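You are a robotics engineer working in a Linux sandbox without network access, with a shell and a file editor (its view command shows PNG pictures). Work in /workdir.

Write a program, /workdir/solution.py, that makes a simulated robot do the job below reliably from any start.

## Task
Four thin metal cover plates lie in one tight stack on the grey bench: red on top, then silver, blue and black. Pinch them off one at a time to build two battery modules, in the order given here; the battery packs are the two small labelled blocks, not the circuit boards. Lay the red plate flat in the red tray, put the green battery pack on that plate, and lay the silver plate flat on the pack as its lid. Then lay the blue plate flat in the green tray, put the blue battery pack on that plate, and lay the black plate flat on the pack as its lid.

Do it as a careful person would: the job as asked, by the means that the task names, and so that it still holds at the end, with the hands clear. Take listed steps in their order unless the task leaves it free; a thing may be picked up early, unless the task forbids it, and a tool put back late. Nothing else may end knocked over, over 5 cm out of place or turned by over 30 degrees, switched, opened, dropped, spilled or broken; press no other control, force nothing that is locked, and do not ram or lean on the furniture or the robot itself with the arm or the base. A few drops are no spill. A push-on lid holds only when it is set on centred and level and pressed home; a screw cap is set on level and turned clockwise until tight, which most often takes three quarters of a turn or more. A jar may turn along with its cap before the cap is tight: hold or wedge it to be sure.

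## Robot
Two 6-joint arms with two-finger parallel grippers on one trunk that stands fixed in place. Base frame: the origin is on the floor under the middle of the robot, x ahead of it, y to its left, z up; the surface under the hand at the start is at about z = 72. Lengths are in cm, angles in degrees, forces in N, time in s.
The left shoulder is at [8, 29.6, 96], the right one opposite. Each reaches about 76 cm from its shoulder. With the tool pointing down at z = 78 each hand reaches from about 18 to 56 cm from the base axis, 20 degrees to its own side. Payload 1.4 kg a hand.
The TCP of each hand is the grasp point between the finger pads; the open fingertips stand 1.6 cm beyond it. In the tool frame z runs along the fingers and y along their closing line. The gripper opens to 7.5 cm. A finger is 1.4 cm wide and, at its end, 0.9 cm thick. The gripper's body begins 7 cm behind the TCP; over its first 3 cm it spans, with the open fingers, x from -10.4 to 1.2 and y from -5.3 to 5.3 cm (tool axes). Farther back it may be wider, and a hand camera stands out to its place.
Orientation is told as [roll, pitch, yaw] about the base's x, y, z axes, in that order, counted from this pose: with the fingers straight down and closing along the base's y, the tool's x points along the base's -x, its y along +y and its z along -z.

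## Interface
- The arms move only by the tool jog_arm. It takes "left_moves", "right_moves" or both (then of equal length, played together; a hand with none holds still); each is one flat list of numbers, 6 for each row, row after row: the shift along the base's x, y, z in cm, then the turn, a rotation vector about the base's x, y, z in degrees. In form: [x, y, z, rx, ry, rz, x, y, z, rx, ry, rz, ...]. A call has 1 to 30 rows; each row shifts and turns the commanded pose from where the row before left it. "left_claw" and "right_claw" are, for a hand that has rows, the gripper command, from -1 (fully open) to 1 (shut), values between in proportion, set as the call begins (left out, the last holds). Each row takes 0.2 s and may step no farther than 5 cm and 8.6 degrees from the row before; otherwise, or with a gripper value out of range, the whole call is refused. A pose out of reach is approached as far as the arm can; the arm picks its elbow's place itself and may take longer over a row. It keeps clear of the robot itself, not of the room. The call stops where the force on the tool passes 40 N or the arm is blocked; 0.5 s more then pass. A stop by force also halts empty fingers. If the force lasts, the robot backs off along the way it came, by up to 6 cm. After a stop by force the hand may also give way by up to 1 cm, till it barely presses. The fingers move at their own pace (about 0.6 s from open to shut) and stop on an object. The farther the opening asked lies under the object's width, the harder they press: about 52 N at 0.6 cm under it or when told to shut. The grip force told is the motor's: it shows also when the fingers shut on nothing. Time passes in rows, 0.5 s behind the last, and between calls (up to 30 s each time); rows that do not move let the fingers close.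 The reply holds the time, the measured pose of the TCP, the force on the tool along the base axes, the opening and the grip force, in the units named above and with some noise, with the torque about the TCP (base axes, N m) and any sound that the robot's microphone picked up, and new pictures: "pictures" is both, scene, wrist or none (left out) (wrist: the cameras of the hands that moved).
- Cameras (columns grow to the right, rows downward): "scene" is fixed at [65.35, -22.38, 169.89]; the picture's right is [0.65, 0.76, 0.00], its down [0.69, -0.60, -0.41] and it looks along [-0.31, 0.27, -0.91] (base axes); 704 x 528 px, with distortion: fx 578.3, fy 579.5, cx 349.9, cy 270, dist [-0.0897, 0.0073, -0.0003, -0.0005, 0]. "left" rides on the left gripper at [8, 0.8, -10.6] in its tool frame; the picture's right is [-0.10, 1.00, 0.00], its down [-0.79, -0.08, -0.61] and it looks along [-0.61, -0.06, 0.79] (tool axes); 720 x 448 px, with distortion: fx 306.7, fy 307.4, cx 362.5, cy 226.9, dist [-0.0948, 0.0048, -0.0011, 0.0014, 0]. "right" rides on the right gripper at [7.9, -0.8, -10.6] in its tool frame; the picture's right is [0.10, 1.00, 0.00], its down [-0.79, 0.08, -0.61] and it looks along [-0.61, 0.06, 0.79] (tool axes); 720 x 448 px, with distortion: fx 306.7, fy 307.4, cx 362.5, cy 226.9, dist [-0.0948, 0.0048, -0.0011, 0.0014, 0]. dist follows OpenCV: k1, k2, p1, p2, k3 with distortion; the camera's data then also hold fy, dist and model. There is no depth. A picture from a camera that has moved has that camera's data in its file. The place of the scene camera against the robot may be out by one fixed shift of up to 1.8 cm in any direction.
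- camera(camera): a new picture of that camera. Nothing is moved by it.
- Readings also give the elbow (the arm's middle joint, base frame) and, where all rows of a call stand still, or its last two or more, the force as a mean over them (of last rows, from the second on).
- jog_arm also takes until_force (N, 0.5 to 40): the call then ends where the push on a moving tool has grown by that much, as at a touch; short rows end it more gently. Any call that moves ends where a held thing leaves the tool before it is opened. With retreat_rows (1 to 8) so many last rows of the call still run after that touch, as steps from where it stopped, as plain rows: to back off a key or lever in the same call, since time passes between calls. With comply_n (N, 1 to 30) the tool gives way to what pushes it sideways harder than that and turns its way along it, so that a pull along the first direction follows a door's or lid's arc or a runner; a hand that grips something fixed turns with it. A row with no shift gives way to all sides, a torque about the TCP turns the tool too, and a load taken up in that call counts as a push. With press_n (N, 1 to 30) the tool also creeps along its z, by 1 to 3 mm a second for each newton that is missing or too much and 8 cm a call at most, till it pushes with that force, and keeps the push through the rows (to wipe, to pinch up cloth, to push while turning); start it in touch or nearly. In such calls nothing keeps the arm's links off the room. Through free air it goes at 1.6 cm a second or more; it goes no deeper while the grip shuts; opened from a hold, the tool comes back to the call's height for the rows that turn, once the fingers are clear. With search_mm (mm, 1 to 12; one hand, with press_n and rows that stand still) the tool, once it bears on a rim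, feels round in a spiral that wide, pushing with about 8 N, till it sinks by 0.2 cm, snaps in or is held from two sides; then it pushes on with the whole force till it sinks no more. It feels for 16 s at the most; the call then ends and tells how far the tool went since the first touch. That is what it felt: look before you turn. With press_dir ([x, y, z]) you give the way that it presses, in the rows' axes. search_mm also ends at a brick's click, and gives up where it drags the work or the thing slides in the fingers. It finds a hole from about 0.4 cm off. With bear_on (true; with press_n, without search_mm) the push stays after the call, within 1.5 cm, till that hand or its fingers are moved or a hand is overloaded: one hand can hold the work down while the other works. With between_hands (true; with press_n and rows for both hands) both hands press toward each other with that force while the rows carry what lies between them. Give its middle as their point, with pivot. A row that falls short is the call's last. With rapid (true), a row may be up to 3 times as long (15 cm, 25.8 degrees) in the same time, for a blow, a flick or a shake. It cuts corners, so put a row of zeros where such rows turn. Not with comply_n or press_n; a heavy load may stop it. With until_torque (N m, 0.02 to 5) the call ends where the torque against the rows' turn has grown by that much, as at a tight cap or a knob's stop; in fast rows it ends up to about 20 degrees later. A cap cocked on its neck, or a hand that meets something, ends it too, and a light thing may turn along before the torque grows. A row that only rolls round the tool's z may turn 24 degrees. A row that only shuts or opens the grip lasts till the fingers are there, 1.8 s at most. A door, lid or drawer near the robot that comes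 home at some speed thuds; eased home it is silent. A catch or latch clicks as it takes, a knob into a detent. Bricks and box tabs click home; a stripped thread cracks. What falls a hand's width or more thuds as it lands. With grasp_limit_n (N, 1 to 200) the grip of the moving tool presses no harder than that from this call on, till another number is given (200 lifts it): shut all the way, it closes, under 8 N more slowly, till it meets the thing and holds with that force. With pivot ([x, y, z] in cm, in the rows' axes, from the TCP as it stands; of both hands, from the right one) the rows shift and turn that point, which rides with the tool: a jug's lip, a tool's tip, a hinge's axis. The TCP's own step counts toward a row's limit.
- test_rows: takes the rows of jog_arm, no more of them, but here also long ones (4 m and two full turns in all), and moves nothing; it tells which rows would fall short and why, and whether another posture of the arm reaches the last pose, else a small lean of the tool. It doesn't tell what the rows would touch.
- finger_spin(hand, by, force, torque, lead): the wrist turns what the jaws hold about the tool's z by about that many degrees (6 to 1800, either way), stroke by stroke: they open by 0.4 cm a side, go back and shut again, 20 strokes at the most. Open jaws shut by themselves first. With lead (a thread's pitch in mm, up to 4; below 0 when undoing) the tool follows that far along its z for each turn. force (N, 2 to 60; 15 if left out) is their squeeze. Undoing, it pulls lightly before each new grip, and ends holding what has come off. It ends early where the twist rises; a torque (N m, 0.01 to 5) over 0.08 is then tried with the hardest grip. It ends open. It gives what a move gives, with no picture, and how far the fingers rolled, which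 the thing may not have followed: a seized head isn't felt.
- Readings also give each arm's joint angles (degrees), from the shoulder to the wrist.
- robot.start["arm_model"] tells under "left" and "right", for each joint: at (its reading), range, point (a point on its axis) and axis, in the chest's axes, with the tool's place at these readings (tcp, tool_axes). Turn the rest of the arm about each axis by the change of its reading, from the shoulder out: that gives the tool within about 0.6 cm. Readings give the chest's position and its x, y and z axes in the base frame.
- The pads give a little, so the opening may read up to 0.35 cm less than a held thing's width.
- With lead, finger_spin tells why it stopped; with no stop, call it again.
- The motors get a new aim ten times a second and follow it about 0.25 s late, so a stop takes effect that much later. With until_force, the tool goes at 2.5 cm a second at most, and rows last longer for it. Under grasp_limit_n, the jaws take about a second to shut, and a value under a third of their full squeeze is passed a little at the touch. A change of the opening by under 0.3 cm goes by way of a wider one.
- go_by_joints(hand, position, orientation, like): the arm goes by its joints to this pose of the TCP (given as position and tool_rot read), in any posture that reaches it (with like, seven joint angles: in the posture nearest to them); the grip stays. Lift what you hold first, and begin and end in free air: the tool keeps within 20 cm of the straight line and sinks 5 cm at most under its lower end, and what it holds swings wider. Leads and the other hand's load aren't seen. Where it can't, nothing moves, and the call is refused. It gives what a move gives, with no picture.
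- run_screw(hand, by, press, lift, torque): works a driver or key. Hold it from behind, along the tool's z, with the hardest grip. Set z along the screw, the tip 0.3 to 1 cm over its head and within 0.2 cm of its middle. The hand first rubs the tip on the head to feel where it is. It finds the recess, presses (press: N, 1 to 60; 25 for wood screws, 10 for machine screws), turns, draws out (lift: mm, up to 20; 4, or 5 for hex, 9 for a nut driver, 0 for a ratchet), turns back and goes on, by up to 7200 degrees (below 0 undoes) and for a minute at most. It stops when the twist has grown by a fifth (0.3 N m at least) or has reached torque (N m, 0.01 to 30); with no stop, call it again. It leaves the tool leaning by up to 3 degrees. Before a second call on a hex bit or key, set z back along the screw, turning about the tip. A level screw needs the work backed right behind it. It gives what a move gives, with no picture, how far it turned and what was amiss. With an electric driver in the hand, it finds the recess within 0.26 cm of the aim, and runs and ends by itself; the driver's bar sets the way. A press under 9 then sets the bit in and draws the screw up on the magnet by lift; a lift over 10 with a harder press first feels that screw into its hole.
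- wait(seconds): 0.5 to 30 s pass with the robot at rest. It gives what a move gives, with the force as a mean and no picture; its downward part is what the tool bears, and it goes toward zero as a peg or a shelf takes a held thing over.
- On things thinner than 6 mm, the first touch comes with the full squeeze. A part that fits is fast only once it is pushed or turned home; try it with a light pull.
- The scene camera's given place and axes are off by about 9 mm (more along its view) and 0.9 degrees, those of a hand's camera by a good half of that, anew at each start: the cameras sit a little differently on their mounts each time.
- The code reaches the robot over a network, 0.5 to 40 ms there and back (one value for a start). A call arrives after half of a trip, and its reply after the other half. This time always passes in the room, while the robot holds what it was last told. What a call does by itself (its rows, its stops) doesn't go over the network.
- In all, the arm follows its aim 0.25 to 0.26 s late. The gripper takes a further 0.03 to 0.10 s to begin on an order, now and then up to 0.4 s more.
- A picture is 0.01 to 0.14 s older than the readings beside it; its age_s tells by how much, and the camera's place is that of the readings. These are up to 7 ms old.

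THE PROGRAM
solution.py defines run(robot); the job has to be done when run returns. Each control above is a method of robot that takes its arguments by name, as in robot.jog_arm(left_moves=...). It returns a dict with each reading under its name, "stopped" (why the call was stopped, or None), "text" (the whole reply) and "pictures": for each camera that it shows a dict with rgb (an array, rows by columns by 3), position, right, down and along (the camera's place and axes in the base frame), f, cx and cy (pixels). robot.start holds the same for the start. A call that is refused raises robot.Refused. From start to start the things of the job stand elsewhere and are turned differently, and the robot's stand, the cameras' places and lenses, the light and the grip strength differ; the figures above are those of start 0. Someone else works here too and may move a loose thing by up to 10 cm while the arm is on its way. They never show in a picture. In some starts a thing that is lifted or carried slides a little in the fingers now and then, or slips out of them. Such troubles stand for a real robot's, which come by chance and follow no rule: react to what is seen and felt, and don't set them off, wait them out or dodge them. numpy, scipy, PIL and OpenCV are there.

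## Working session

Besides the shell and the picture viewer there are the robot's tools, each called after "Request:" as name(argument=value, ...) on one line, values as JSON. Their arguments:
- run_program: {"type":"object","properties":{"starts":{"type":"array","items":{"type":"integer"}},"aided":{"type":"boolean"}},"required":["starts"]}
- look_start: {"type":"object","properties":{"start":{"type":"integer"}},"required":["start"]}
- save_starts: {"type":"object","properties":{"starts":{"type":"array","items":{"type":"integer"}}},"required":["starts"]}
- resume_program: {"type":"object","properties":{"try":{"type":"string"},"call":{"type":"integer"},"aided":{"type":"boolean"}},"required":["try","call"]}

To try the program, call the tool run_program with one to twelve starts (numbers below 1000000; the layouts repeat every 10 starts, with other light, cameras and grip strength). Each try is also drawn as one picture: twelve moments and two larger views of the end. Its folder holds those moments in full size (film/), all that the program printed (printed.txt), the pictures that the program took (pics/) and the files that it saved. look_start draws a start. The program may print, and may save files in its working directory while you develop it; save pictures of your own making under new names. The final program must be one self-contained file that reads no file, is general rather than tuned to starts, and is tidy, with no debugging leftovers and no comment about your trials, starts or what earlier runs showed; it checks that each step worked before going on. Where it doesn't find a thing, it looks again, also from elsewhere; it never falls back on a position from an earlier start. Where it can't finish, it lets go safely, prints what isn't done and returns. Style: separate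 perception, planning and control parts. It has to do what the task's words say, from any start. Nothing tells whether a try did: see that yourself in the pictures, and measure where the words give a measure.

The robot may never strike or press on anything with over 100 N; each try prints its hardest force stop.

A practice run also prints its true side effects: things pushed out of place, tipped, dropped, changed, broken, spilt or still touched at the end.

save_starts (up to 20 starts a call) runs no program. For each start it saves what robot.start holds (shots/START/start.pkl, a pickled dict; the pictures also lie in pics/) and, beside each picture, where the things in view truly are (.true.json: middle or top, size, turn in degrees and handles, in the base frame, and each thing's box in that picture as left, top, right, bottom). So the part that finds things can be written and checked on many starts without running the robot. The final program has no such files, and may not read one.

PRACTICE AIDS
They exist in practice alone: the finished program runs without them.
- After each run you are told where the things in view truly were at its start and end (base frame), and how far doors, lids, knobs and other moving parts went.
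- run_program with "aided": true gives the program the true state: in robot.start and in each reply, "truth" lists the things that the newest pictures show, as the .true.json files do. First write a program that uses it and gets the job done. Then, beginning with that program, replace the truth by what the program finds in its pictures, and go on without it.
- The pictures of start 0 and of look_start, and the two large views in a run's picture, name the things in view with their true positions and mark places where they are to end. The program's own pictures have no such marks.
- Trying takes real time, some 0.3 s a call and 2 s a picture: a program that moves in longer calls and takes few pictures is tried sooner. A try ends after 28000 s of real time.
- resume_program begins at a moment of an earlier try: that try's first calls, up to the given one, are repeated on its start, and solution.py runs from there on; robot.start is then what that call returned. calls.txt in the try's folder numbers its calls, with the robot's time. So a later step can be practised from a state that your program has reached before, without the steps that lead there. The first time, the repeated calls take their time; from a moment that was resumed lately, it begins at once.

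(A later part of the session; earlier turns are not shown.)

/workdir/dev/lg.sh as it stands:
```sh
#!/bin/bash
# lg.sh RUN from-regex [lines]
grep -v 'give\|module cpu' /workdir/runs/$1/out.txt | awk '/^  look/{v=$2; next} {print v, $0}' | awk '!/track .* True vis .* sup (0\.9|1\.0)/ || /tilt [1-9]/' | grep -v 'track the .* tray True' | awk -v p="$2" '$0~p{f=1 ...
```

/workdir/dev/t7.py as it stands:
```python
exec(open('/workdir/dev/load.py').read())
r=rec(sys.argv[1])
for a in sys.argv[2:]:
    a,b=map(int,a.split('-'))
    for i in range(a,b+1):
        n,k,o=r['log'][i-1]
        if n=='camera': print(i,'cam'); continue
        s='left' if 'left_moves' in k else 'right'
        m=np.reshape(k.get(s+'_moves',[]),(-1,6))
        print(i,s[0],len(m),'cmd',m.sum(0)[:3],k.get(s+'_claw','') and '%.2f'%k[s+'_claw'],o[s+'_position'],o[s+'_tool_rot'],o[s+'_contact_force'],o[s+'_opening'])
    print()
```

```bash
cd /workdir && cat src/80_handling.py src/90_job.py
```

```text
@dataclass
class Load:
    """What a hand holds, how, and where it came from."""

    thing: Thing
    grip: Grip
    origin: Pose


class Worker:
    """Looks at things, takes them and sets them down, with one arm at a time."""

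    PARKED = {"left": Pose.level(30, 48, BENCH_Z + 18, 30), "right": Pose.level(30, -48, BENCH_Z + 18, -30)}

    def __init__(self, robot, world, planner):
        self.robot, self.world, self.planner = robot, world, planner
        self.arms = {side: Arm(robot, world.calibration.models[side]) for side in SIDES}
        self.tip_errors = {side: [] for side in SIDES}
        self.deeper = 0.0
        self.arm = self.load = None

    def get_ready(self):
        """Parks both arms."""
        for arm in self.arms.values():
            self.arm = arm
            self.park()

    def rise(self):
        """Brings the working hand into free air, and its commanded pose in order."""
        if self.arm.hand.p[2] < CARRY_Z - 0.6:
            self.arm.lift(CARRY_Z + 1 - self.arm.hand.p[2])
        if self.arm.adrift:
            self.arm.anchor()

    def go(self, side, hand):
        """Brings a hand there over the top of all things, with the other arm out of the way."""
        arm = self.arms[side]
        if self.arm is not arm:
            self.park()
        self.arm = arm
        self.rise()
        shunned = [thing.pose.p for thing in self.world.known if self.load and thing.shape is not TRAY]
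        arm.follow(self.planner.route(side, arm.joints, arm.joints_for(hand), shunned))

    def park(self):
        if self.arm:
            self.go(self.arm.side, self.PARKED[self.arm.side])
            self.arm = None

    def survey(self):
        """The scene camera's view, with both arms out of it."""
        self.park()
        view = View("scene", self.robot.camera(camera="scene")["pictures"]["scene"])
        self.world.calibration.place(view)
        return view

    def look(self):
        """The working hand's view, made true by the trays in it."""
        arm = self.arm
        view = View(arm.side, self.robot.camera(camera=arm.side)["pictures"][arm.side], arm.joints)
        self.world.calibration.place(view)
        solids = hand_solids(arm.opening)
        if self.load:
            solids.append(self.load.grip.holding.inverse @ self.load.thing.shape.body)
        view = view.behind([arm.hand @ solid for solid in solids], 7)
        self.world.watch_trays(view, arm.hand)
        return view

    def sight(self, thing):
        """Brings the thing's pose up to date; one that is not about where it was has to be found anew."""
        before = thing.pose
        seen = self.world.update(self.look(), thing)
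        change = before.step_to(thing.pose)
        if not seen or np.linalg.norm(change[:3]) > 1.5 or np.linalg.norm(change[3:]) > 10:
            thing.whereabouts = area_around(thing.pose.p, 4 if seen else 11)
            if seen:
                self.planner.tried[thing].clear()
            raise Setback(f"{thing} is not where it was")

    def tip_error(self):
        """By how much the hand is taken to be higher than it is, as far as it has been felt."""
        return np.median(self.tip_errors[self.arm.side] or [-0.1])

    def approach(self, thing, side, offset, opening):
        """Comes down, looking, to just over a pose in the thing's axes."""
        hand = thing.pose @ offset
        self.go(side, hand.raised(max(CARRY_Z + 1.5 - hand.p[2], 3.5)))
        self.planner.tried[thing].append((side, offset))
        self.arm.set_opening(opening)
        self.sight(thing)
        self.arm.slide((thing.pose @ offset).raised(2.5))
        self.sight(thing)

    def touch(self, thing, tip, hand, error):
        """Sets one fingertip on the thing; returns a measure of how high over its top the tip is taken to be."""
        arm = self.arm
        arm.set_opening(2 * abs(tip[1]))
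        goal = (thing.pose @ hand).raised(error)
        arm.slide(goal.raised(1.2), goal.raised(0.1))
        give, joints = arm.feel_down(), arm.joints
        arm.lift(1.2)
        return lambda: (thing.pose.inverse @ arm.model.hand(joints) @ tip)[2] + give - thing.shape.size[2]

    def felt_pose(self, plate, grip):
        """The pose for closing on the plate, made true by touching its face with each finger."""
        right, left = self.planner.touches(plate, grip)
        right_error = self.touch(plate, *right, self.tip_error())
        left_error = self.touch(plate, *left, right_error())
        if abs(right_error() - self.tip_error()) > 0.25:
            right_error = self.touch(plate, *right, right_error())
        self.arm.set_opening(plate.shape.opening)
        self.sight(plate)
        slope, error = np.polyfit([right[0][1], left[0][1]], [right_error(), left_error()], 1)
        if abs(slope) > 0.07:
            raise Setback(f"{plate} does not feel as it looks")
        self.tip_errors[self.arm.side].append(error)
        return plate.pose @ grip.closing.raised(error) @ Pose(R=attitude(0, 0, np.degrees(slope)))

    def pinch(self, plate, grip):
        """Closes the fingers on the edges of a plate, above whatever it lies on."""
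        arm, stacked = self.arm, self.world.plate_under(plate)
        goal = self.felt_pose(plate, grip).raised(-self.deeper if stacked else -0.02)
        arm.land(goal, higher=0.035, lower=0.03 if stacked else 0.1)
        arm.set_opening(plate.shape.size[1] - 0.3)
        if stacked and not arm.holds:
            self.deeper = min(self.deeper + 0.02, 0.06)
        drift = arm.hand.p[2] - goal.p[2]
        return drift < 0.07 and (drift > -0.06 or not stacked)

    def clasp(self, thing, grip):
        """Closes the fingers on the sides of a thing that leaves room for them."""
        arm = self.arm
        if not self.tip_errors[arm.side] and len(self.world.firm_spots(thing, thing.pose)):
            error = self.touch(thing, *self.planner.touches(thing, grip)[0], self.tip_error())
            arm.set_opening(thing.shape.opening)
            self.sight(thing)
            self.tip_errors[arm.side].append(error())
        play = 0.17 if thing.shape is PLATE else 0.3
        arm.land((thing.pose @ grip.closing).raised(self.tip_error()), higher=play, lower=play)
        arm.set_opening(thing.shape.size[1] - 0.5)
        return abs(arm.opening - thing.shape.size[1]) < 0.45

    def left_behind(self, plate, thoroughly):
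        """Whether the plate that lay under the load still shows in its place or, at a thorough look, near it."""
        if self.world.face_shows(self.look(), plate):
            return True
        if thoroughly:
            self.go(self.arm.side, self.planner.standoff(self.arm.side, self.arm.hand.raised(1), 6.5))
        return thoroughly and self.world.seek(self.look(), plate, area_around(plate.pose.p, 9))

    def take(self, thing, grip):
        """Grips the thing and lifts it, and it alone, to the carrying height."""
        self.approach(thing, grip.side, grip.closing, thing.shape.opening)
        arm, under = self.arm, self.world.plate_under(thing)
        if not (self.pinch(thing, grip) if grip.shallow else self.clasp(thing, grip)) or not arm.holds:
            raise Setback(f"the fingers did not close well on {thing}")
        origin = thing.pose
        along, _, up = origin.inverse @ arm.hand.p - grip.closing.p
        holding = grip.holding.shifted([along, 0, up])
        self.load = Load(thing, replace(grip, holding=holding, spin=arm.joints[5]), origin)
        self.world.lift(thing)
        arm.lift(max(CARRY_Z - origin.p[2], 1.5) + 4 * np.sin(np.radians(origin.tilt)))
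        if under and grip.shallow and not self.left_behind(under, thoroughly=len(self.planner.tried[thing]) > 1):
            self.deeper = max(self.deeper - 0.02, -0.06)
            raise Setback(f"{under} did not stay behind")
        self.planner.tried[thing].clear()

    def over(self, goal):
        """The hand's poses with the load at the carrying height over a goal, and at that goal."""
        cost, goal = self.planner.facing(self.load.grip, goal)
        if np.isinf(cost):
            raise Setback(f"the place for {self.load.thing} is out of reach")
        hand = goal @ self.load.grip.holding
        return hand.raised(max(CARRY_Z - goal.p[2], 1.5)), hand

    def preview(self, under, offset, grip):
        """Looks at what is to bear a thing, from where the hand will hide it as it brings that."""
        self.go(grip.side, (self.planner.facing(grip, under.pose @ offset)[1] @ grip.holding).raised(4.5))
        self.arm.set_opening(FULL_OPENING)
        self.sight(under)

    def carry(self, under, offset):
        """Brings the load up to its place on another thing, following that if it has been moved."""
        for sideways in (0, 6.5, -6.5):
            before, side = under.pose, self.arm.side
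            self.go(side, self.planner.standoff(side, self.over(before @ offset)[0], sideways))
            view = self.look()
            seen = under.known if under.shape is TRAY else self.world.update(view, under)
            if seen and before.distance(under.pose) < 2.5:
                return
        under.whereabouts = area_around(under.pose.p, 11)
        raise Setback(f"{under} is not where it was")

    def lower(self, goal):
        """Lowers the load at a goal until it is borne."""
        arm = self.arm
        above, hand = self.over(goal)
        if above.distance(arm.hand) > 9 or np.linalg.norm(arm.hand.step_to(above)[3:]) > 20:
            self.go(arm.side, above)
        arm.slide(above, hand.raised(1.0))
        arm.slide(hand.raised(0.1))
        arm.feel_down()
        arm.relax()

    def set_down(self, goal):
        """Lays the load at a goal, lets go, and looks how it lies."""
        arm, thing = self.arm, self.load.thing
        self.lower(goal)
        self.world.put(thing, self.world.rest(thing, arm.hand @ self.load.grip.holding.inverse))
        self.let_go()
        arm.lift(4.5)
        arm.set_opening(FULL_OPENING)
        self.sight(thing)

    def tip_over(self, goal):
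        """Sets the load on one edge and draws the fingers off along its faces, so that it settles flat."""
        self.lower(goal)
        self.load.thing.whereabouts = area_around(self.arm.hand.p, 4.5)
        self.let_go()
        self.arm.slide(self.arm.hand @ Pose().raised(3.5))

    def let_go(self):
        self.arm.set_opening(self.load.thing.shape.size[1] + (0.6 if self.load.grip.shallow else 1.2))
        self.load = None

    def drag(self, thing, side, offset, end):
        """Slides the thing, by the fingertips on its top, to where it can be gripped."""
        self.approach(thing, side, offset, 0.6)
        arm, start = self.arm, (thing.pose @ offset).raised(self.tip_error())
        arm.slide(start.raised(0.2))
        arm.feel_down()
        if arm.hand.p[2] > start.p[2] + 0.55:
            raise Setback(f"the fingers did not get down to {thing}")
        thing.whereabouts = area_around(end.p, 4)
        arm.rub((end @ offset).p - (thing.pose @ offset).p)
        arm.lift(5)
        self.planner.tried[thing].clear()

    def recover(self):
        """Frees the hand after a setback: a load goes back whence it came, a lost one is noted."""
        arm, load = self.arm, self.load
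        if load and arm.holds:
            try:
                self.rise()
                self.set_down(load.origin)
            except Setback as setback:
                print(setback)
        if self.load:
            load.thing.whereabouts = area_around(arm.hand.p, 9.5)
            self.let_go()
        elif arm and arm.hand.p[2] < CARRY_Z - 0.6:
            arm.set_opening(min(arm.opening + 1.2, FULL_OPENING))


# ---------------------------------------------------------------------------
# The job
# ---------------------------------------------------------------------------

class Job:
    """Works on the first step that is not done, again and again, until all are seen to be done."""

    PATIENCE = 24
    CALIBRATION_LOOKS = ((14, -75, 0), (11, -30, 25), (11, 0, 0), (9, 45, 0), (9, 90, 0))

    def __init__(self, robot):
        self.world = World(robot.start)
        self.planner = Planner(self.world)
        self.worker = Worker(robot, self.world, self.planner)
        trays, packs, plates = self.world.trays, self.world.packs, self.world.plates
        self.modules = [(trays["red"], plates["red"], packs["green"], plates["silver"]),
                        (trays["green"], plates["blue"], packs["blue"], plates["black"])]
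        self.steps = [step for module in self.modules for step in zip(module[1:], module)]
        self.uncalibrated, self.drags, self.stuck = list(SIDES), Counter(), []

    def open_steps(self):
        return [(thing, under) for thing, under in self.steps
                if not (thing.known and under.known and self.world.in_place(thing, under))]

    def calibrate(self, side):
        """Looks at the tray on the arm's side from several postures."""
        sign = 1 if side == "left" else -1
        tray = max(self.world.trays.values(), key=lambda tray: sign * tray.pose.p[1])
        for height, turn, lean in self.CALIBRATION_LOOKS:
            hand = self.planner.viewpoint(side, tray.pose.p, height, sign * turn, lean)
            if hand and tray.known:
                self.worker.go(side, hand)
                self.worker.look()
        if tray.known:
            self.uncalibrated.remove(side)

    def confirm(self, thing):
        """Looks at the thing and its neighbours from close by; it counts as lost if it does not show."""
        side = "left" if thing.pose.p[1] > 0 else "right"
        for turn in (0, 60, -60):
            hand = self.planner.viewpoint(side, thing.pose.p, 9, turn)
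            if hand:
                self.worker.go(side, hand)
                view = self.worker.look()
                if self.world.update(view, thing):
                    self.world.review(view, thing)
                    return True
        thing.whereabouts = area_around(thing.pose.p, 11)
        return False

    def searches(self, area):
        """Views, and the areas to search in them: first where a thing is likeliest, then everywhere."""
        for part in (BENCH_AREA,) if area is BENCH_AREA else (area, BENCH_AREA):
            if part is BENCH_AREA:
                yield self.worker.survey(), part
            for side, hand in self.planner.sweep(part):
                self.worker.go(side, hand)
                self.worker.arm.set_opening(FULL_OPENING)
                yield self.worker.look(), overlap(part, area_around(hand.p, 20))

    def find(self, thing):
        if not any(self.world.seek(view, thing, area) and self.confirm(thing)
                   for view, area in self.searches(thing.whereabouts)):
            raise Lost(f"{thing} is nowhere to be seen")

    def set_aside(self, thing, grips, onward=None):
        """Lays the thing on a bare spot of the bench: out of the way, or within reach of a goal."""
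        near = thing.pose.p if onward is None else (thing.pose.p + onward.p) / 2
        spot, grip = self.planner.spare_place(self.worker.survey(), thing, grips, near, onward)
        if spot is None:
            raise Setback(f"there is no spare place for {thing}")
        self.take(thing, grip)
        if thing.shape is PACK_ON_SIDE:
            self.worker.tip_over(spot)
        else:
            self.worker.set_down(spot)

    def place_on(self, under, thing, grips):
        """Where the thing belongs, in the axes of what is to bear it."""
        if under.shape is not TRAY:
            return Pose().raised(under.shape.size[2])
        later = next(module[2:] for module in self.modules if module[0] is under)
        parts = [(thing, grips)] + [(part, self.planner.grips(part, part.pose)) for part in later if part.known]
        place = self.planner.module_place(under, parts)
        if place is None:
            raise Setback(f"there is no room in {under}")
        return under.pose.inverse @ place

    def take(self, thing, grip):
        self.worker.take(thing, grip)
        self.drags[thing] = 0
        self.stuck = [other for other in self.stuck if other is not thing]

    def loosen(self, thing, grips):
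        """Drags a thing that is hard to grip, or else clears a pack next to it; tells whether it did either."""
        misses = len(self.planner.tried[thing]) * (0.5 if thing.stacked_on else 1.3)
        hardship = misses + min((grip.risk for grip in grips), default=np.inf)
        if hardship < 2.8 + 2 * self.drags[thing]:
            return False
        plan = self.planner.drag(self.worker.survey(), thing)
        if plan:
            self.drags[thing] += 1
            self.worker.drag(thing, *plan)
            return True
        for pack in self.world.packs.values():
            if hardship > 8 and pack is not thing and pack.pose.distance(thing.pose) < 10 and not self.world.load(pack):
                self.stuck.append(thing)
                self.set_aside(pack, self.planner.grips(pack, pack.pose))
                return True
        if not grips:
            raise Setback(f"there is no way to take {thing}")
        return False

    def work_on(self, thing, under):
        """Makes one move toward laying the thing on the other."""
        in_the_way = set(self.stuck + self.world.load(thing) + self.world.load(under)) - {thing}
        moved = max(in_the_way, key=lambda other: other.layer, default=thing)
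        grips = self.planner.grips(moved, moved.pose)
        if self.loosen(moved, grips):
            return
        if in_the_way or moved.shape is PACK_ON_SIDE:
            self.set_aside(moved, grips)
            return
        offset = self.place_on(under, thing, grips)
        grip = self.planner.transfer(grips, under.pose @ offset, self.planner.RELAY_COST + grips[0].cost)[1]
        if grip is None:
            self.set_aside(thing, grips, under.pose @ offset)
            return
        if under.shape is not TRAY:
            self.worker.preview(under, offset, grip)
            self.check_next(thing, under)
        self.take(thing, grip)
        self.worker.carry(under, offset)
        self.check_next(thing, under)
        self.worker.set_down(under.pose @ offset)

    def check_next(self, thing, under):
        if self.open_steps()[0] != (thing, under):
            raise Setback(f"{under} is not in its place")

    def advance(self):
        """Does the next thing that there is to do; tells whether the job is seen to be done."""
        lost = [thing for thing in [*self.world.trays.values(), *(step[0] for step in self.steps)] if not thing.known]
        if self.uncalibrated and not any(thing.shape is TRAY for thing in lost):
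            self.calibrate(self.uncalibrated[0])
        elif lost:
            self.find(lost[0])
        elif self.open_steps():
            self.work_on(*self.open_steps()[0])
        else:
            return all([self.confirm(module[-1]) for module in self.modules]) and not self.open_steps()
        return False

    def begin(self):
        self.worker.get_ready()
        view = self.worker.survey()
        for thing in [*self.world.trays.values(), *self.world.packs.values(), self.world.plates["red"]]:
            self.world.seek(view, thing, BENCH_AREA)

    def attempt(self, action):
        """Frees the hand and tries an action; a setback is only told, as the next look shows what it has left."""
        try:
            self.worker.recover()
            return action()
        except Setback as setback:
            print(setback)
            return None

    def run(self):
        fewest_open, patience = len(self.steps), self.PATIENCE
        self.attempt(self.begin)
        try:
            while patience and not self.attempt(self.advance):
                patience = self.PATIENCE if len(self.open_steps()) < fewest_open else patience - 1
                fewest_open = min(fewest_open, len(self.open_steps()))
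        except Lost as loss:
            print(loss)
        self.attempt(self.worker.park)
        for thing, under in self.open_steps():
            print(f"Not done: {thing} on {under}.")


def run(robot):
    Job(robot).run()
```

```bash
cd /workdir && python3 dev/t7.py 025_start173 72-90; ls runs/025_start173
```

```text
72 l 1 cmd [0. 0. 0.] -0.12 [28.57, 31.9, 76.63] [-0.9, -3.1, 30.5] [-1.7, 0.4, 0.6] 4.2
73 l 8 cmd [-0.47  0.85 -0.91]  [28.2, 32.65, 75.84] [1.1, -2.8, 30.5] [-0.2, -1.0, 1.3] 4.2
74 l 2 cmd [-0.55 -0.09 -0.54]  [28.19, 32.66, 75.72] [1.2, -2.5, 30.5] [0.4, -1.8, 6.5] 4.21
75 l 3 cmd [1.04 0.17 1.04]  [28.32, 32.71, 76.04] [1.1, -3.3, 30.3] [2.6, 0.0, -2.8] 4.22
76 l 6 cmd [ 0.12 -0.15  1.12]  [28.22, 32.62, 77.04] [1.0, -2.7, 30.3] [-1.4, -0.9, -1.7] 4.22
77 l 1 cmd [0. 0. 0.] -0.71 [28.22, 32.63, 77.05] [1.1, -2.7, 30.3] [0.0, -0.1, -2.4] 6.38
78 cam
79 l 10 cmd [ 0.09 -0.69 -3.32]  [28.5, 31.88, 75.45] [-1.9, -2.1, 30.4] [-1.9, 2.2, 17.4] 6.36
80 l 10 cmd [ 0.12  0.06 -0.48]  [28.53, 31.9, 75.37] [-2.1, -1.7, 30.3] [-1.8, 4.8, 22.0] 6.35
81 l 10 cmd [ 0.05  0.03 -0.22]  [27.72, 31.6, 75.56] [-1.8, 0.2, 29.9] [-1.9, 0.9, 4.7] 6.4
82 l 1 cmd [0. 0. 0.] -1.00 [27.73, 31.63, 75.54] [-1.6, 0.1, 29.8] [-2.8, 1.5, 7.1] 7.46
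83 l 3 cmd [0.5  0.08 0.5 ]  [27.76, 31.63, 75.61] [-1.8, -0.3, 29.8] [-2.5, 0.7, 3.3] 7.49
84 l 10 cmd [-0.07  0.04  3.37]  [28.46, 31.86, 78.55] [-1.8, -1.8, 29.8] [-0.3, 0.4, -2.1] 7.5
85 r 0 cmd [0. 0. 0.]  [29.16, -48.01, 92.0] [-3.8, 4.0, -30.1] [0.0, 0.4, -0.4] 7.49
86 l 12 cmd [  3.76 -22.33   0.01]  [31.98, 9.49, 79.66] [-2.0, -3.2, -6.3] [-2.6, 2.6, 0.4] 7.5
87 l 1 cmd [0. 0. 0.] -1.00 [31.98, 9.49, 79.66] [-2.0, -3.2, -6.3] [-2.0, 2.2, 1.1] 7.5
88 cam
89 l 12 cmd [-1.73 23.69  0.34]  [30.2, 33.1, 79.63] [-0.8, -3.3, 30.2] [3.9, 0.3, 0.2] 7.5
90 l 1 cmd [0. 0. 0.] -0.71 [30.17, 33.09, 79.6] [-0.8, -3.4, 30.2] [2.6, -0.3, -1.8] 6.39

calls.txt
film
film.png
out.txt
pics
printed.txt
rec.pkl
solution.py
views00.pkl
views01.pkl
```

```bash
cd /workdir && dev/lg.sh 025_start173 'RESULT the red plate' 24; python3 dev/t7.py 025_start173 62-81; grep -n 'green pack' runs/025_start173/out.txt | head -20 | cut -c1-170
```

```text
v16   RESULT the red plate [-0.02  0.08 -0.   -0.02 -0.03  0.08]
v17  TAKE the green pack n66 t138 left deep risk 0.0 strain 0.0 [  0.    0.    0.6   0.    0.  180. ]
v20    STOP 81 stopped in row 8 (left hand): the force on the tool passed its limit at 42 N (the readings are from after the stop); the commanded pose
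v20 the left arm stopped: stopped in row 8 (left hand): the force on the tool passed its limit at 42 N (the readings are from after the stop); the com
v21  TAKE the green pack n88 t170 left deep risk 1.6 strain 0.0 [ -1.5   0.    0.6   0.    0.  180. ]
v22     track the green pack False  err [-1.34  6.62 -0.  ] yaw 1 tilt 0/0
v22     seek the green pack  True cpu 1.3 merit 1.00 vis 1.00 at [29.2  26.32 72.  ] err [-0.48  0.69 -0.  ] yaw 1 tilt 0/0
v22 the green pack is not where it was
v22  FIND the green pack n91 [25.22 33.22 22.29 30.29]
v23     seek the green pack  True cpu 1.2 merit 1.00 vis 1.00 at [29.02 26.09 72.  ] err [-0.67  0.49 -0.  ] yaw 1 tilt 0/0
v25  TAKE the green pack n99 t186 left deep risk 0.0 strain 0.0 [  0.    0.    0.6   0.    0.  180. ]
v27   clasp True n106 t197 [-0.05  0.07 -0.32  0.24  0.35  0.01] 3.73 25.3
v28   let go n114 t210 [ 0.09  0.01 -0.1   0.04  0.06  0.15]
v29   RESULT the green pack [-0.04 -0.11  0.    0.01 -0.03 -0.32]
v30  TAKE the silver plate n123 t228 right shallow risk 0.6 strain 0.0 [  0.    0.    0.1   0.    0.  180. ]
v33   felt -0.05 deeper 0.00 [ 0.    0.   -0.05  0.78 -0.   -0.  ]
v33   pinch True n143 t258 [-0.02  0.23 -0.01  0.44  0.31  0.14] 4.93 10.9
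v35   let go n153 t274 [ 0.12 -0.02 -0.23  0.24  0.35 -0.08]
v36   RESULT the silver plate [-0.2   0.11  0.01 -0.    0.11  0.09]
v36  TAKE the blue plate n158 t279 right shallow risk 0.6 strain 0.0 [0.  0.  0.1 0.  0.  0. ]
v39   felt -0.09 deeper 0.00 [ 0.   -0.   -0.09 -0.07 -0.    0.  ]
v39   pinch True n180 t320 [-0.02  0.05 -0.01  0.1   0.06 -0.21] 4.96 11.1
v41   let go n189 t334 [-0.12  0.04 -0.07  0.23  0.57 -0.05]
v42     track the blue plate True vis 1.00 sup 0.87 sur 1 err [-0.03  0.59  0.  ] yaw 2 tilt 0/0
62 cam
63 r 27 cmd [ -2.26 -58.56  12.53]  [29.18, -47.95, 91.96] [-3.8, 4.1, -30.0] [1.9, -1.1, -1.1] 7.49
64 l 19 cmd [ -0.5  -39.32 -13.28]  [30.35, 9.52, 79.51] [-2.5, -2.9, -6.2] [0.6, 1.0, 0.3] 7.51
65 l 1 cmd [0. 0. 0.] -1.00 [30.34, 9.52, 79.5] [-2.5, -2.9, -6.2] [0.0, 1.4, 1.5] 7.51
66 cam
67 l 12 cmd [-1.32 22.7   0.76]  [28.64, 32.23, 79.8] [-1.1, -4.1, 31.0] [3.4, -1.3, -2.0] 7.51
68 l 1 cmd [0. 0. 0.] -0.71 [28.56, 32.25, 79.81] [-1.0, -3.9, 30.9] [-2.1, -1.5, 0.1] 6.4
69 cam
70 l 8 cmd [-0.35 -0.33 -3.41]  [28.69, 31.95, 76.71] [-1.1, -3.5, 30.5] [-0.3, -0.3, 1.5] 6.4
71 cam
72 l 1 cmd [0. 0. 0.] -0.12 [28.57, 31.9, 76.63] [-0.9, -3.1, 30.5] [-1.7, 0.4, 0.6] 4.2
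73 l 8 cmd [-0.47  0.85 -0.91]  [28.2, 32.65, 75.84] [1.1, -2.8, 30.5] [-0.2, -1.0, 1.3] 4.2
74 l 2 cmd [-0.55 -0.09 -0.54]  [28.19, 32.66, 75.72] [1.2, -2.5, 30.5] [0.4, -1.8, 6.5] 4.21
75 l 3 cmd [1.04 0.17 1.04]  [28.32, 32.71, 76.04] [1.1, -3.3, 30.3] [2.6, 0.0, -2.8] 4.22
76 l 6 cmd [ 0.12 -0.15  1.12]  [28.22, 32.62, 77.04] [1.0, -2.7, 30.3] [-1.4, -0.9, -1.7] 4.22
77 l 1 cmd [0. 0. 0.] -0.71 [28.22, 32.63, 77.05] [1.1, -2.7, 30.3] [0.0, -0.1, -2.4] 6.38
78 cam
79 l 10 cmd [ 0.09 -0.69 -3.32]  [28.5, 31.88, 75.45] [-1.9, -2.1, 30.4] [-1.9, 2.2, 17.4] 6.36
80 l 10 cmd [ 0.12  0.06 -0.48]  [28.53, 31.9, 75.37] [-2.1, -1.7, 30.3] [-1.8, 4.8, 22.0] 6.35
81 l 10 cmd [ 0.05  0.03 -0.22]  [27.72, 31.6, 75.56] [-1.8, 0.2, 29.9] [-1.9, 0.9, 4.7] 6.4

4:    seek the green pack  True cpu 9.5 merit 0.75 vis 1.00 at [28.68 32.61 72.  ] err [-0.28  0.96 -0.  ] yaw 2 tilt 0/0
38: TAKE the green pack n66 t138 left deep risk 0.0 strain 0.0 [  0.    0.    0.6   0.    0.  180. ]
40:    track the green pack True vis 1.00 sup 1.00 sur 1 err [-0.71  0.6  -0.  ] yaw 1 tilt 0/0
42:    track the green pack True vis 1.00 sup 1.00 sur 1 err [-0.68  0.6  -0.  ] yaw 1 tilt 0/0
45:    track the green pack True vis 1.00 sup 1.00 sur 0 err [-0.67  0.62 -0.  ] yaw 1 tilt 0/0
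50: TAKE the green pack n88 t170 left deep risk 1.6 strain 0.0 [ -1.5   0.    0.6   0.    0.  180. ]
52:    track the green pack False  err [-1.34  6.62 -0.  ] yaw 1 tilt 0/0
53:    seek the green pack  True cpu 1.3 merit 1.00 vis 1.00 at [29.2  26.32 72.  ] err [-0.48  0.69 -0.  ] yaw 1 tilt 0/0
54:the green pack is not where it was
55: FIND the green pack n91 [25.22 33.22 22.29 30.29]
57:    seek the green pack  True cpu 1.2 merit 1.00 vis 1.00 at [29.02 26.09 72.  ] err [-0.67  0.49 -0.  ] yaw 1 tilt 0/0
59:    track the green pack True vis 1.00 sup 1.00 sur 1 err [-0.68  0.49 -0.  ] yaw 1 tilt 0/0
62: TAKE the green pack n99 t186 left deep risk 0.0 strain 0.0 [  0.    0.    0.6   0.    0.  180. ]
64:    track the green pack True vis 1.00 sup 0.99 sur 1 err [-0.73  0.48 -0.01] yaw 1 tilt 0/0
66:    track the green pack True vis 1.00 sup 0.99 sur 1 err [-0.73  0.47 -0.01] yaw 1 tilt 0/0
73:    track the green pack True vis 1.00 sup 0.98 sur 0 err [-0.41  0.56 -0.01] yaw 1 tilt 0/0
74:  RESULT the green pack [-0.04 -0.11  0.    0.01 -0.03 -0.32]
76:    track the green pack True vis 1.00 sup 0.99 sur 1 err [-0.44  0.55 -0.01] yaw 1 tilt 0/0
90:    track the green pack True vis 0.45 sup 0.97 sur 0 err [-0.39  0.58 -0.01] yaw 1 tilt 0/0
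153:    track the green pack None  err [-0.4   0.6  -0.01] yaw 1 tilt 0/0
```

```bash
cd /workdir && cat src/50_world.py
```

```text
# ---------------------------------------------------------------------------
# Perception: what lies where
# ---------------------------------------------------------------------------

def area_around(points, margin):
    """The part of the bench within a margin of these points."""
    places = np.clip(np.reshape(points, (-1, 3))[:, :2], *BENCH_AREA.T)
    return np.clip([places.min(0) - margin, places.max(0) + margin], *BENCH_AREA.T).T


def overlap(first, second):
    return np.clip(first.T, *second.T).T


class Thing:
    """A tray, pack or plate. It can only lie on things of a lower layer, which were there before it."""

    def __init__(self, colour, shape, layer, stacked_on=()):
        self.colour, self.shape, self.layer, self.stacked_on = colour, shape, layer, stacked_on
        self.shapes, self.landmark, self.whereabouts = [shape], None, BENCH_AREA

    def __str__(self):
        return f"the {self.colour} {self.shape.name}"

    @property
    def known(self):
        return self.whereabouts is None

    @property
    def pose(self):
        """Its origin is the middle of its underside."""
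        return self.landmark.pose

    def taken_as(self, shape):
        """A stand-in for the thing lying another way up."""
        stand_in = copy(self)
        stand_in.shape = shape
        return stand_in

    def heights(self, points):
        """Height of its upper side over or under these points; that of the bench where it is not."""
        pose, (length, width, height) = self.pose, self.shape.size
        local = pose.inverse @ points
        climb = (height - local[..., 2]) / pose.R[2, 2]
        x, y, _ = np.moveaxis(local + climb[..., None] * pose.R[2], -1, 0)
        heights = np.where(box(x, y, length, width), points[..., 2] + climb, BENCH_Z)
        return np.where(box(x, y, *TRAY_INSIDE), BENCH_Z + TRAY_FLOOR, heights) if self.shape is TRAY else heights

    def lies_over(self, other):
        points = self.pose @ self.shape.footprint(-0.3, spacing=0.8)
        return self.layer > other.layer and (other.heights(points) > BENCH_Z).any()

    def walls_between(self, first, second):
        """Corners of those walls of this tray that have the two points on different sides."""
        walls = []
        for axis, sign in product((0, 1), (-1, 1)):
            beyond = sign * (self.pose.inverse @ [first, second])[:, axis] - TRAY_INSIDE[axis] / 2
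            if beyond.prod() < 0:
                wall = TRAY.body
                wall[:, axis] = sign * np.maximum(sign * wall[:, axis], TRAY_INSIDE[axis] / 2)
                walls.append(self.pose @ wall)
        return walls


def ground(points, things):
    """Height, at these points, of the bench and of these things on it."""
    return np.max([np.full(points.shape[:-1], BENCH_Z)] + [thing.heights(points) for thing in things], axis=0)


@dataclass
class Finding:
    """A pose that explains a picture, how well it does, and whether it takes a stack to lie beneath."""

    merit: float
    pose: Pose
    sighting: Sighting
    stacked: bool


class World:
    """The things of the job as last seen, and the ground that they make for one another."""

    FLAT = np.array([20.0, 20.0, 0.03, 0.2, 0.2, 60.0])
    TILTED = np.array([20.0, 20.0, 0.07, 8.0, 8.0, 60.0])
    NEARBY = np.array([0.4, 0.4, np.inf, np.inf, np.inf, 4.0])
    SLOPES = np.array(list(product(np.arange(-5, 6) * 0.15, repeat=2)))
    NUDGES = [Pose(attitude(heading) @ [1.3, 0, 0]).turned(turn)
              for heading, turn in product(range(0, 360, 60), (-10, 10))]

    def __init__(self, start):
        self.calibration = Calibration(start)
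        self.trays = {colour: Thing(colour, TRAY, 0) for colour in ("red", "green")}
        self.packs = {colour: Thing(colour, PACK, 1) for colour in ("green", "blue")}
        self.plates = {}
        for layer, colour in enumerate(("black", "blue", "silver", "red"), 2):
            self.plates[colour] = Thing(colour, PLATE, layer, list(self.plates.values()))
        self.things = [*self.trays.values(), *self.packs.values(), *self.plates.values()]

    @property
    def known(self):
        return [thing for thing in self.things if thing.known]

    def load(self, thing):
        """What lies on or in the thing."""
        return [other for other in self.known if other.lies_over(thing)]

    def plate_under(self, thing):
        """The topmost plate that the thing lies on, if any."""
        return max((plate for plate in self.plates.values() if plate.known and thing.lies_over(plate)),
                   key=lambda plate: plate.layer, default=None)

    def beneath(self, thing):
        """All that the thing could lie on."""
        return [other for other in self.known if other.layer < thing.layer]

    def around(self, thing):
        """All that stays where it is when the thing is cleared and moved."""
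        return [other for other in self.known if other is not thing and not (thing.known and other.lies_over(thing))]

    def is_borne(self, thing, pose, play):
        """Whether the thing, at this pose, keeps out of the ground and has something under its upper half."""
        inner, outer = (pose @ thing.shape.footprint(margin) for margin in (-0.6, 0.3))
        upper = outer[outer[:, 2] > pose.p[2] - 0.05]
        gaps = [(points[:, 2] - ground(points, self.beneath(thing))).min() for points in (inner, upper)]
        return gaps[0] > -play and gaps[1] < play

    def rest(self, thing, pose):
        """How the thing comes to lie on the ground, with its middle and heading as in this pose."""
        level, grid = Pose.level(*pose.p[:2], BENCH_Z, pose.yaw), thing.shape.footprint(-0.3)
        under, slope = ground(level @ grid, self.beneath(thing)), np.zeros(2)
        for scale in (1, 0.2, 0.04):
            slopes = slope + scale * self.SLOPES
            heights = (under - slopes @ grid[:, :2].T).max(1)
            best = np.argmin(heights + 0.15 * np.linalg.norm(slopes, axis=1))
            slope = slopes[best]
        pitch, roll = np.degrees(np.arctan([slope[0], slope[1] / np.hypot(1, slope[0])]))
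        return Pose([*pose.p[:2], heights[best]], attitude(pose.yaw, pitch, roll))

    def firm_spots(self, thing, pose):
        """Points of the thing's top, in its axes, on which a finger can press without tipping it."""
        grid = thing.shape.footprint(-0.3)
        points = self.rest(thing, pose) @ grid
        gaps = points[:, 2] - ground(points, self.beneath(thing))
        hull = cv2.convexHull(grid[gaps < gaps.min() + 0.08, :2].astype(np.float32))
        firm = [cv2.pointPolygonTest(hull, (x, y), True) > 0.45 for x, y, _ in grid]
        return grid[firm] + [0, 0, thing.shape.size[2]]

    def in_place(self, thing, under):
        """Whether the thing lies flat within a tray, or flat and square on another thing."""
        offset = under.pose.inverse @ thing.pose
        if under.shape is TRAY:
            x, y, _ = (offset @ ring(thing.shape.size[0], thing.shape.size[1] + 1.8, 0.05, 0)).T
            placed, height = box(x, y, *TRAY_INSIDE).all(), TRAY_FLOOR
        else:
            placed = np.linalg.norm(offset.p[:2]) < 0.7 and abs(wrapped(offset.yaw, 180)) < 8
            height = under.shape.size[2]
        return placed and offset.tilt < 3 and abs(offset.p[2] - height) < 0.17 and thing.shape is not PACK_ON_SIDE

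    def leeway(self, thing, pose, nearby):
        """Covariance of a pose in which the thing lies flat, or leans with its lowest corner on the ground."""
        if pose.tilt < 3:
            return np.diag(np.minimum(self.FLAT, nearby)) ** 2
        transfer = twist_axes(pose.R.T) @ twist_transfer(pose.p - thing.shape.lowest_corner(pose))
        return transfer @ np.diag(np.minimum(self.TILTED, nearby)) ** 2 @ transfer.T

    def put(self, thing, pose, nearby=NEARBY):
        """Takes the thing to be about at this pose."""
        thing.landmark = self.calibration.include(Landmark(pose, self.leeway(thing, pose, nearby)))
        thing.whereabouts = None

    def stack_up(self, plates, pose):
        """Takes the plates to lie on one another on the bench, square beneath this pose."""
        for level, plate in enumerate(plates):
            self.put(plate, Pose.level(*pose.p[:2], BENCH_Z + level * PLATE.size[2], pose.yaw))

    def lift(self, thing):
        """Takes the thing off the ground; wherever it comes down, it is on top, and a pack may tumble."""
        self.stack_up([plate for plate in thing.stacked_on if plate.known and thing.lies_over(plate)], thing.pose)
        thing.whereabouts = area_around(thing.pose.p, 8)
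        thing.landmark, thing.stacked_on = None, ()
        thing.layer = 1 + max(other.layer for other in self.things)
        thing.shapes = [PACK, PACK_ON_SIDE] if thing.shape is PACK else thing.shapes

    def unblocked(self, view, thing, pose):
        """The view without what may hide the thing at this pose."""
        solids = [other.pose @ other.shape.body for other in self.known if other.layer > thing.layer]
        if thing.shape is not TRAY and pose.p[2] < BENCH_Z + 0.9:
            solids += [wall for tray in self.trays.values() if tray.known and tray.pose.distance(pose) < 18
                       for wall in tray.walls_between(view.pose.p, pose.p)]
        return view.behind(solids, 2)

    def track(self, view, thing, demands=((2, 0.66), (5, 0.75))):
        """Fits the thing where it is expected; tells whether it is there, or None if that is out of view."""
        clear = self.unblocked(view, thing, thing.pose)
        if share_in_view(clear, thing.shape, thing.pose) < 0.3:
            return None
        doubt = self.calibration.doubt(view, thing.landmark)
        for sigmas, least_support in demands:
            seen = fit_outline(clear, thing.shape, thing.colour, thing.pose, doubt, sigmas)
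            if seen and seen.support > least_support and seen.surprise < 25:
                self.calibration.add(view, thing.landmark, seen)
                return True
        return False

    def fit(self, view, thing, guess, stacked):
        """Fits the thing as it could lie, on the ground or on its stack, while it looks as in the guess."""
        ray = guess.p - view.pose.p
        height = BENCH_Z + PLATE.size[2] * len(thing.stacked_on) if stacked else self.rest(thing, guess).p[2]
        start = guess.shifted(ray * (height - guess.p[2]) / ray[2])
        start = start if stacked else self.rest(thing, start)
        doubt = view.doubt_at(start) + self.leeway(thing, start, 1.5 * self.NEARBY)
        seen = fit_outline(self.unblocked(view, thing, start), thing.shape, thing.colour, start, doubt)
        if seen is None or seen.visible < 0.45:
            return None
        tilted = start.tilt >= 3
        pose = seen.pose if tilted else Pose(seen.pose.p, start.R).turned(seen.pose.yaw - start.yaw)
        pose = pose.raised(thing.shape.lowest_corner(start)[2] - thing.shape.lowest_corner(pose)[2])
        if not stacked and not self.is_borne(thing, pose, play=0.6 if tilted else 0.15):
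            return None
        for other in self.plates.values():
            alike = {other.colour, thing.colour} == set(GREYS)
            if alike and other.known and other.pose.distance(pose) < 2 and not self.load(other):
                return None
        return Finding(seen.support * seen.visible ** 0.3 + 0.05 * stacked - 0.06 * tilted, pose, seen, stacked)

    def best_fit(self, view, thing, guesses):
        ways = product(guesses, thing.shape.turns, {False, bool(thing.stacked_on)})
        findings = [self.fit(view, thing, guess.turned(turn), stacked) for guess, turn, stacked in ways]
        return max(filter(None, findings), key=lambda finding: finding.merit, default=None)

    def likeliest(self, view, thing, area):
        """The best finding, within an area of the view, of the thing lying flat or leaning."""
        levels = BENCH_Z + np.array([0.0] if thing.shape is TRAY else [0.3, 1.4, 2.6])
        scored = [found for level in levels for found in search(view, thing.shape, thing.colour, level, area, 3)]
        guesses = [pose for _, pose in sorted(scored, key=lambda found: -found[0])]
        best = self.best_fit(view, thing, guesses)
        if thing.shape is TRAY or best and best.merit > 0.8 and best.pose.tilt < 3:
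            return best
        return self.best_fit(view, thing, guesses + [guess @ nudge for guess in guesses[:3] for nudge in self.NUDGES])

    def seek(self, view, thing, area):
        """Searches an area of the view for the thing, any way up that it may be; tells whether it is found."""
        for shape in thing.shapes:
            best = self.likeliest(view, thing.taken_as(shape), area)
            if best and best.merit > (0.72 if thing.known else 0.68 if shape is PACK_ON_SIDE else 0.62):
                thing.shape = shape
                self.relocate(thing, best)
                self.calibration.add(view, thing.landmark, best.sighting)
                return True
        return False

    def relocate(self, thing, finding):
        """Puts the thing where it was found: a tray with its contents, a plate with its stack."""
        pose = finding.pose
        if thing.shape is TRAY and thing.landmark:
            move = pose.turned(180 * round((thing.pose.yaw - pose.yaw) / 180)) @ thing.pose.inverse
            for other in self.load(thing):
                self.put(other, move @ other.pose)
        if finding.stacked and not all(plate.known and plate.pose.distance(pose) < 2.5 for plate in thing.stacked_on):
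            self.stack_up(thing.stacked_on, pose)
        self.put(thing, pose, nearby=np.inf)

    def update(self, view, thing):
        """Tells whether the thing may be hidden, or shows: where it was, around there, or faintly where it was."""
        return (self.track(view, thing) is not False or self.seek(view, thing, area_around(thing.pose.p, 13))
                or self.track(view, thing, demands=[(2, 0.42)]))

    def review(self, view, thing):
        """Looks for the packs and plates next to a thing, which it may have shifted, and under it."""
        neighbours = [other for other in self.around(thing)
                      if other.shape is not TRAY and other.pose.distance(thing.pose) < 10]
        for other in sorted(neighbours, key=lambda other: -other.layer):
            above = [plate for plate in self.known if other in plate.stacked_on]
            tracked = self.track(view, other)
            if (tracked is False or above and not tracked) and self.seek(view, other, area_around(other.pose.p, 7)):
                for plate in above:
                    if plate.pose.distance(other.pose) > 1:
                        plate.stacked_on = ()
                        self.put(plate, self.rest(plate, plate.pose))

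    def watch_trays(self, view, hand):
        """Updates the trays near the hand; one that should be in plain view but is not counts as lost."""
        for tray in self.trays.values():
            if tray.known and tray.pose.distance(hand) < 24 and self.track(view, tray) is False:
                in_plain_view = share_in_view(view, TRAY, tray.pose) > 0.6
                if not self.seek(view, tray, area_around(tray.pose.p, 13)) and in_plain_view:
                    tray.whereabouts = area_around(tray.pose.p, 11)

    def face_shows(self, view, plate):
        """Whether what is in view of the plate's face has its colour."""
        colours = view.colours(view.project(plate.pose @ plate.shape.footprint(-0.4))[None])[0]
        colours = colours[np.isfinite(colours[:, 0])]
        return len(colours) < 10 or np.mean(purity(colours, plate.colour) > 1) > 0.3

    def clutter(self, view):
        """A test of whether the view shows, at points of the bench, anything but it and the known things."""
        clear = view.behind([thing.pose @ thing.shape.body for thing in self.known], 5)

        def cluttered(points):
            pixels = view.project(points * [1, 1, 0] + [0, 0, BENCH_Z])[None]
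            if np.isnan(view.colours(pixels)).any() or points[:, 0].min() < BENCH_AREA[0, 0] + 3:
                return True
            colours = clear.colours(pixels)[0]
            colours = np.vstack([colours[np.isfinite(colours[:, 0])], np.ones(3)])
            usual = np.median(colours, axis=0).clip(0.65)
            foreign = (np.abs(colours - usual).max(1) > 0.3) | (purity(colours, "silver") < 1)
            return foreign.sum() > 0.015 * len(points)

        return cluttered
```

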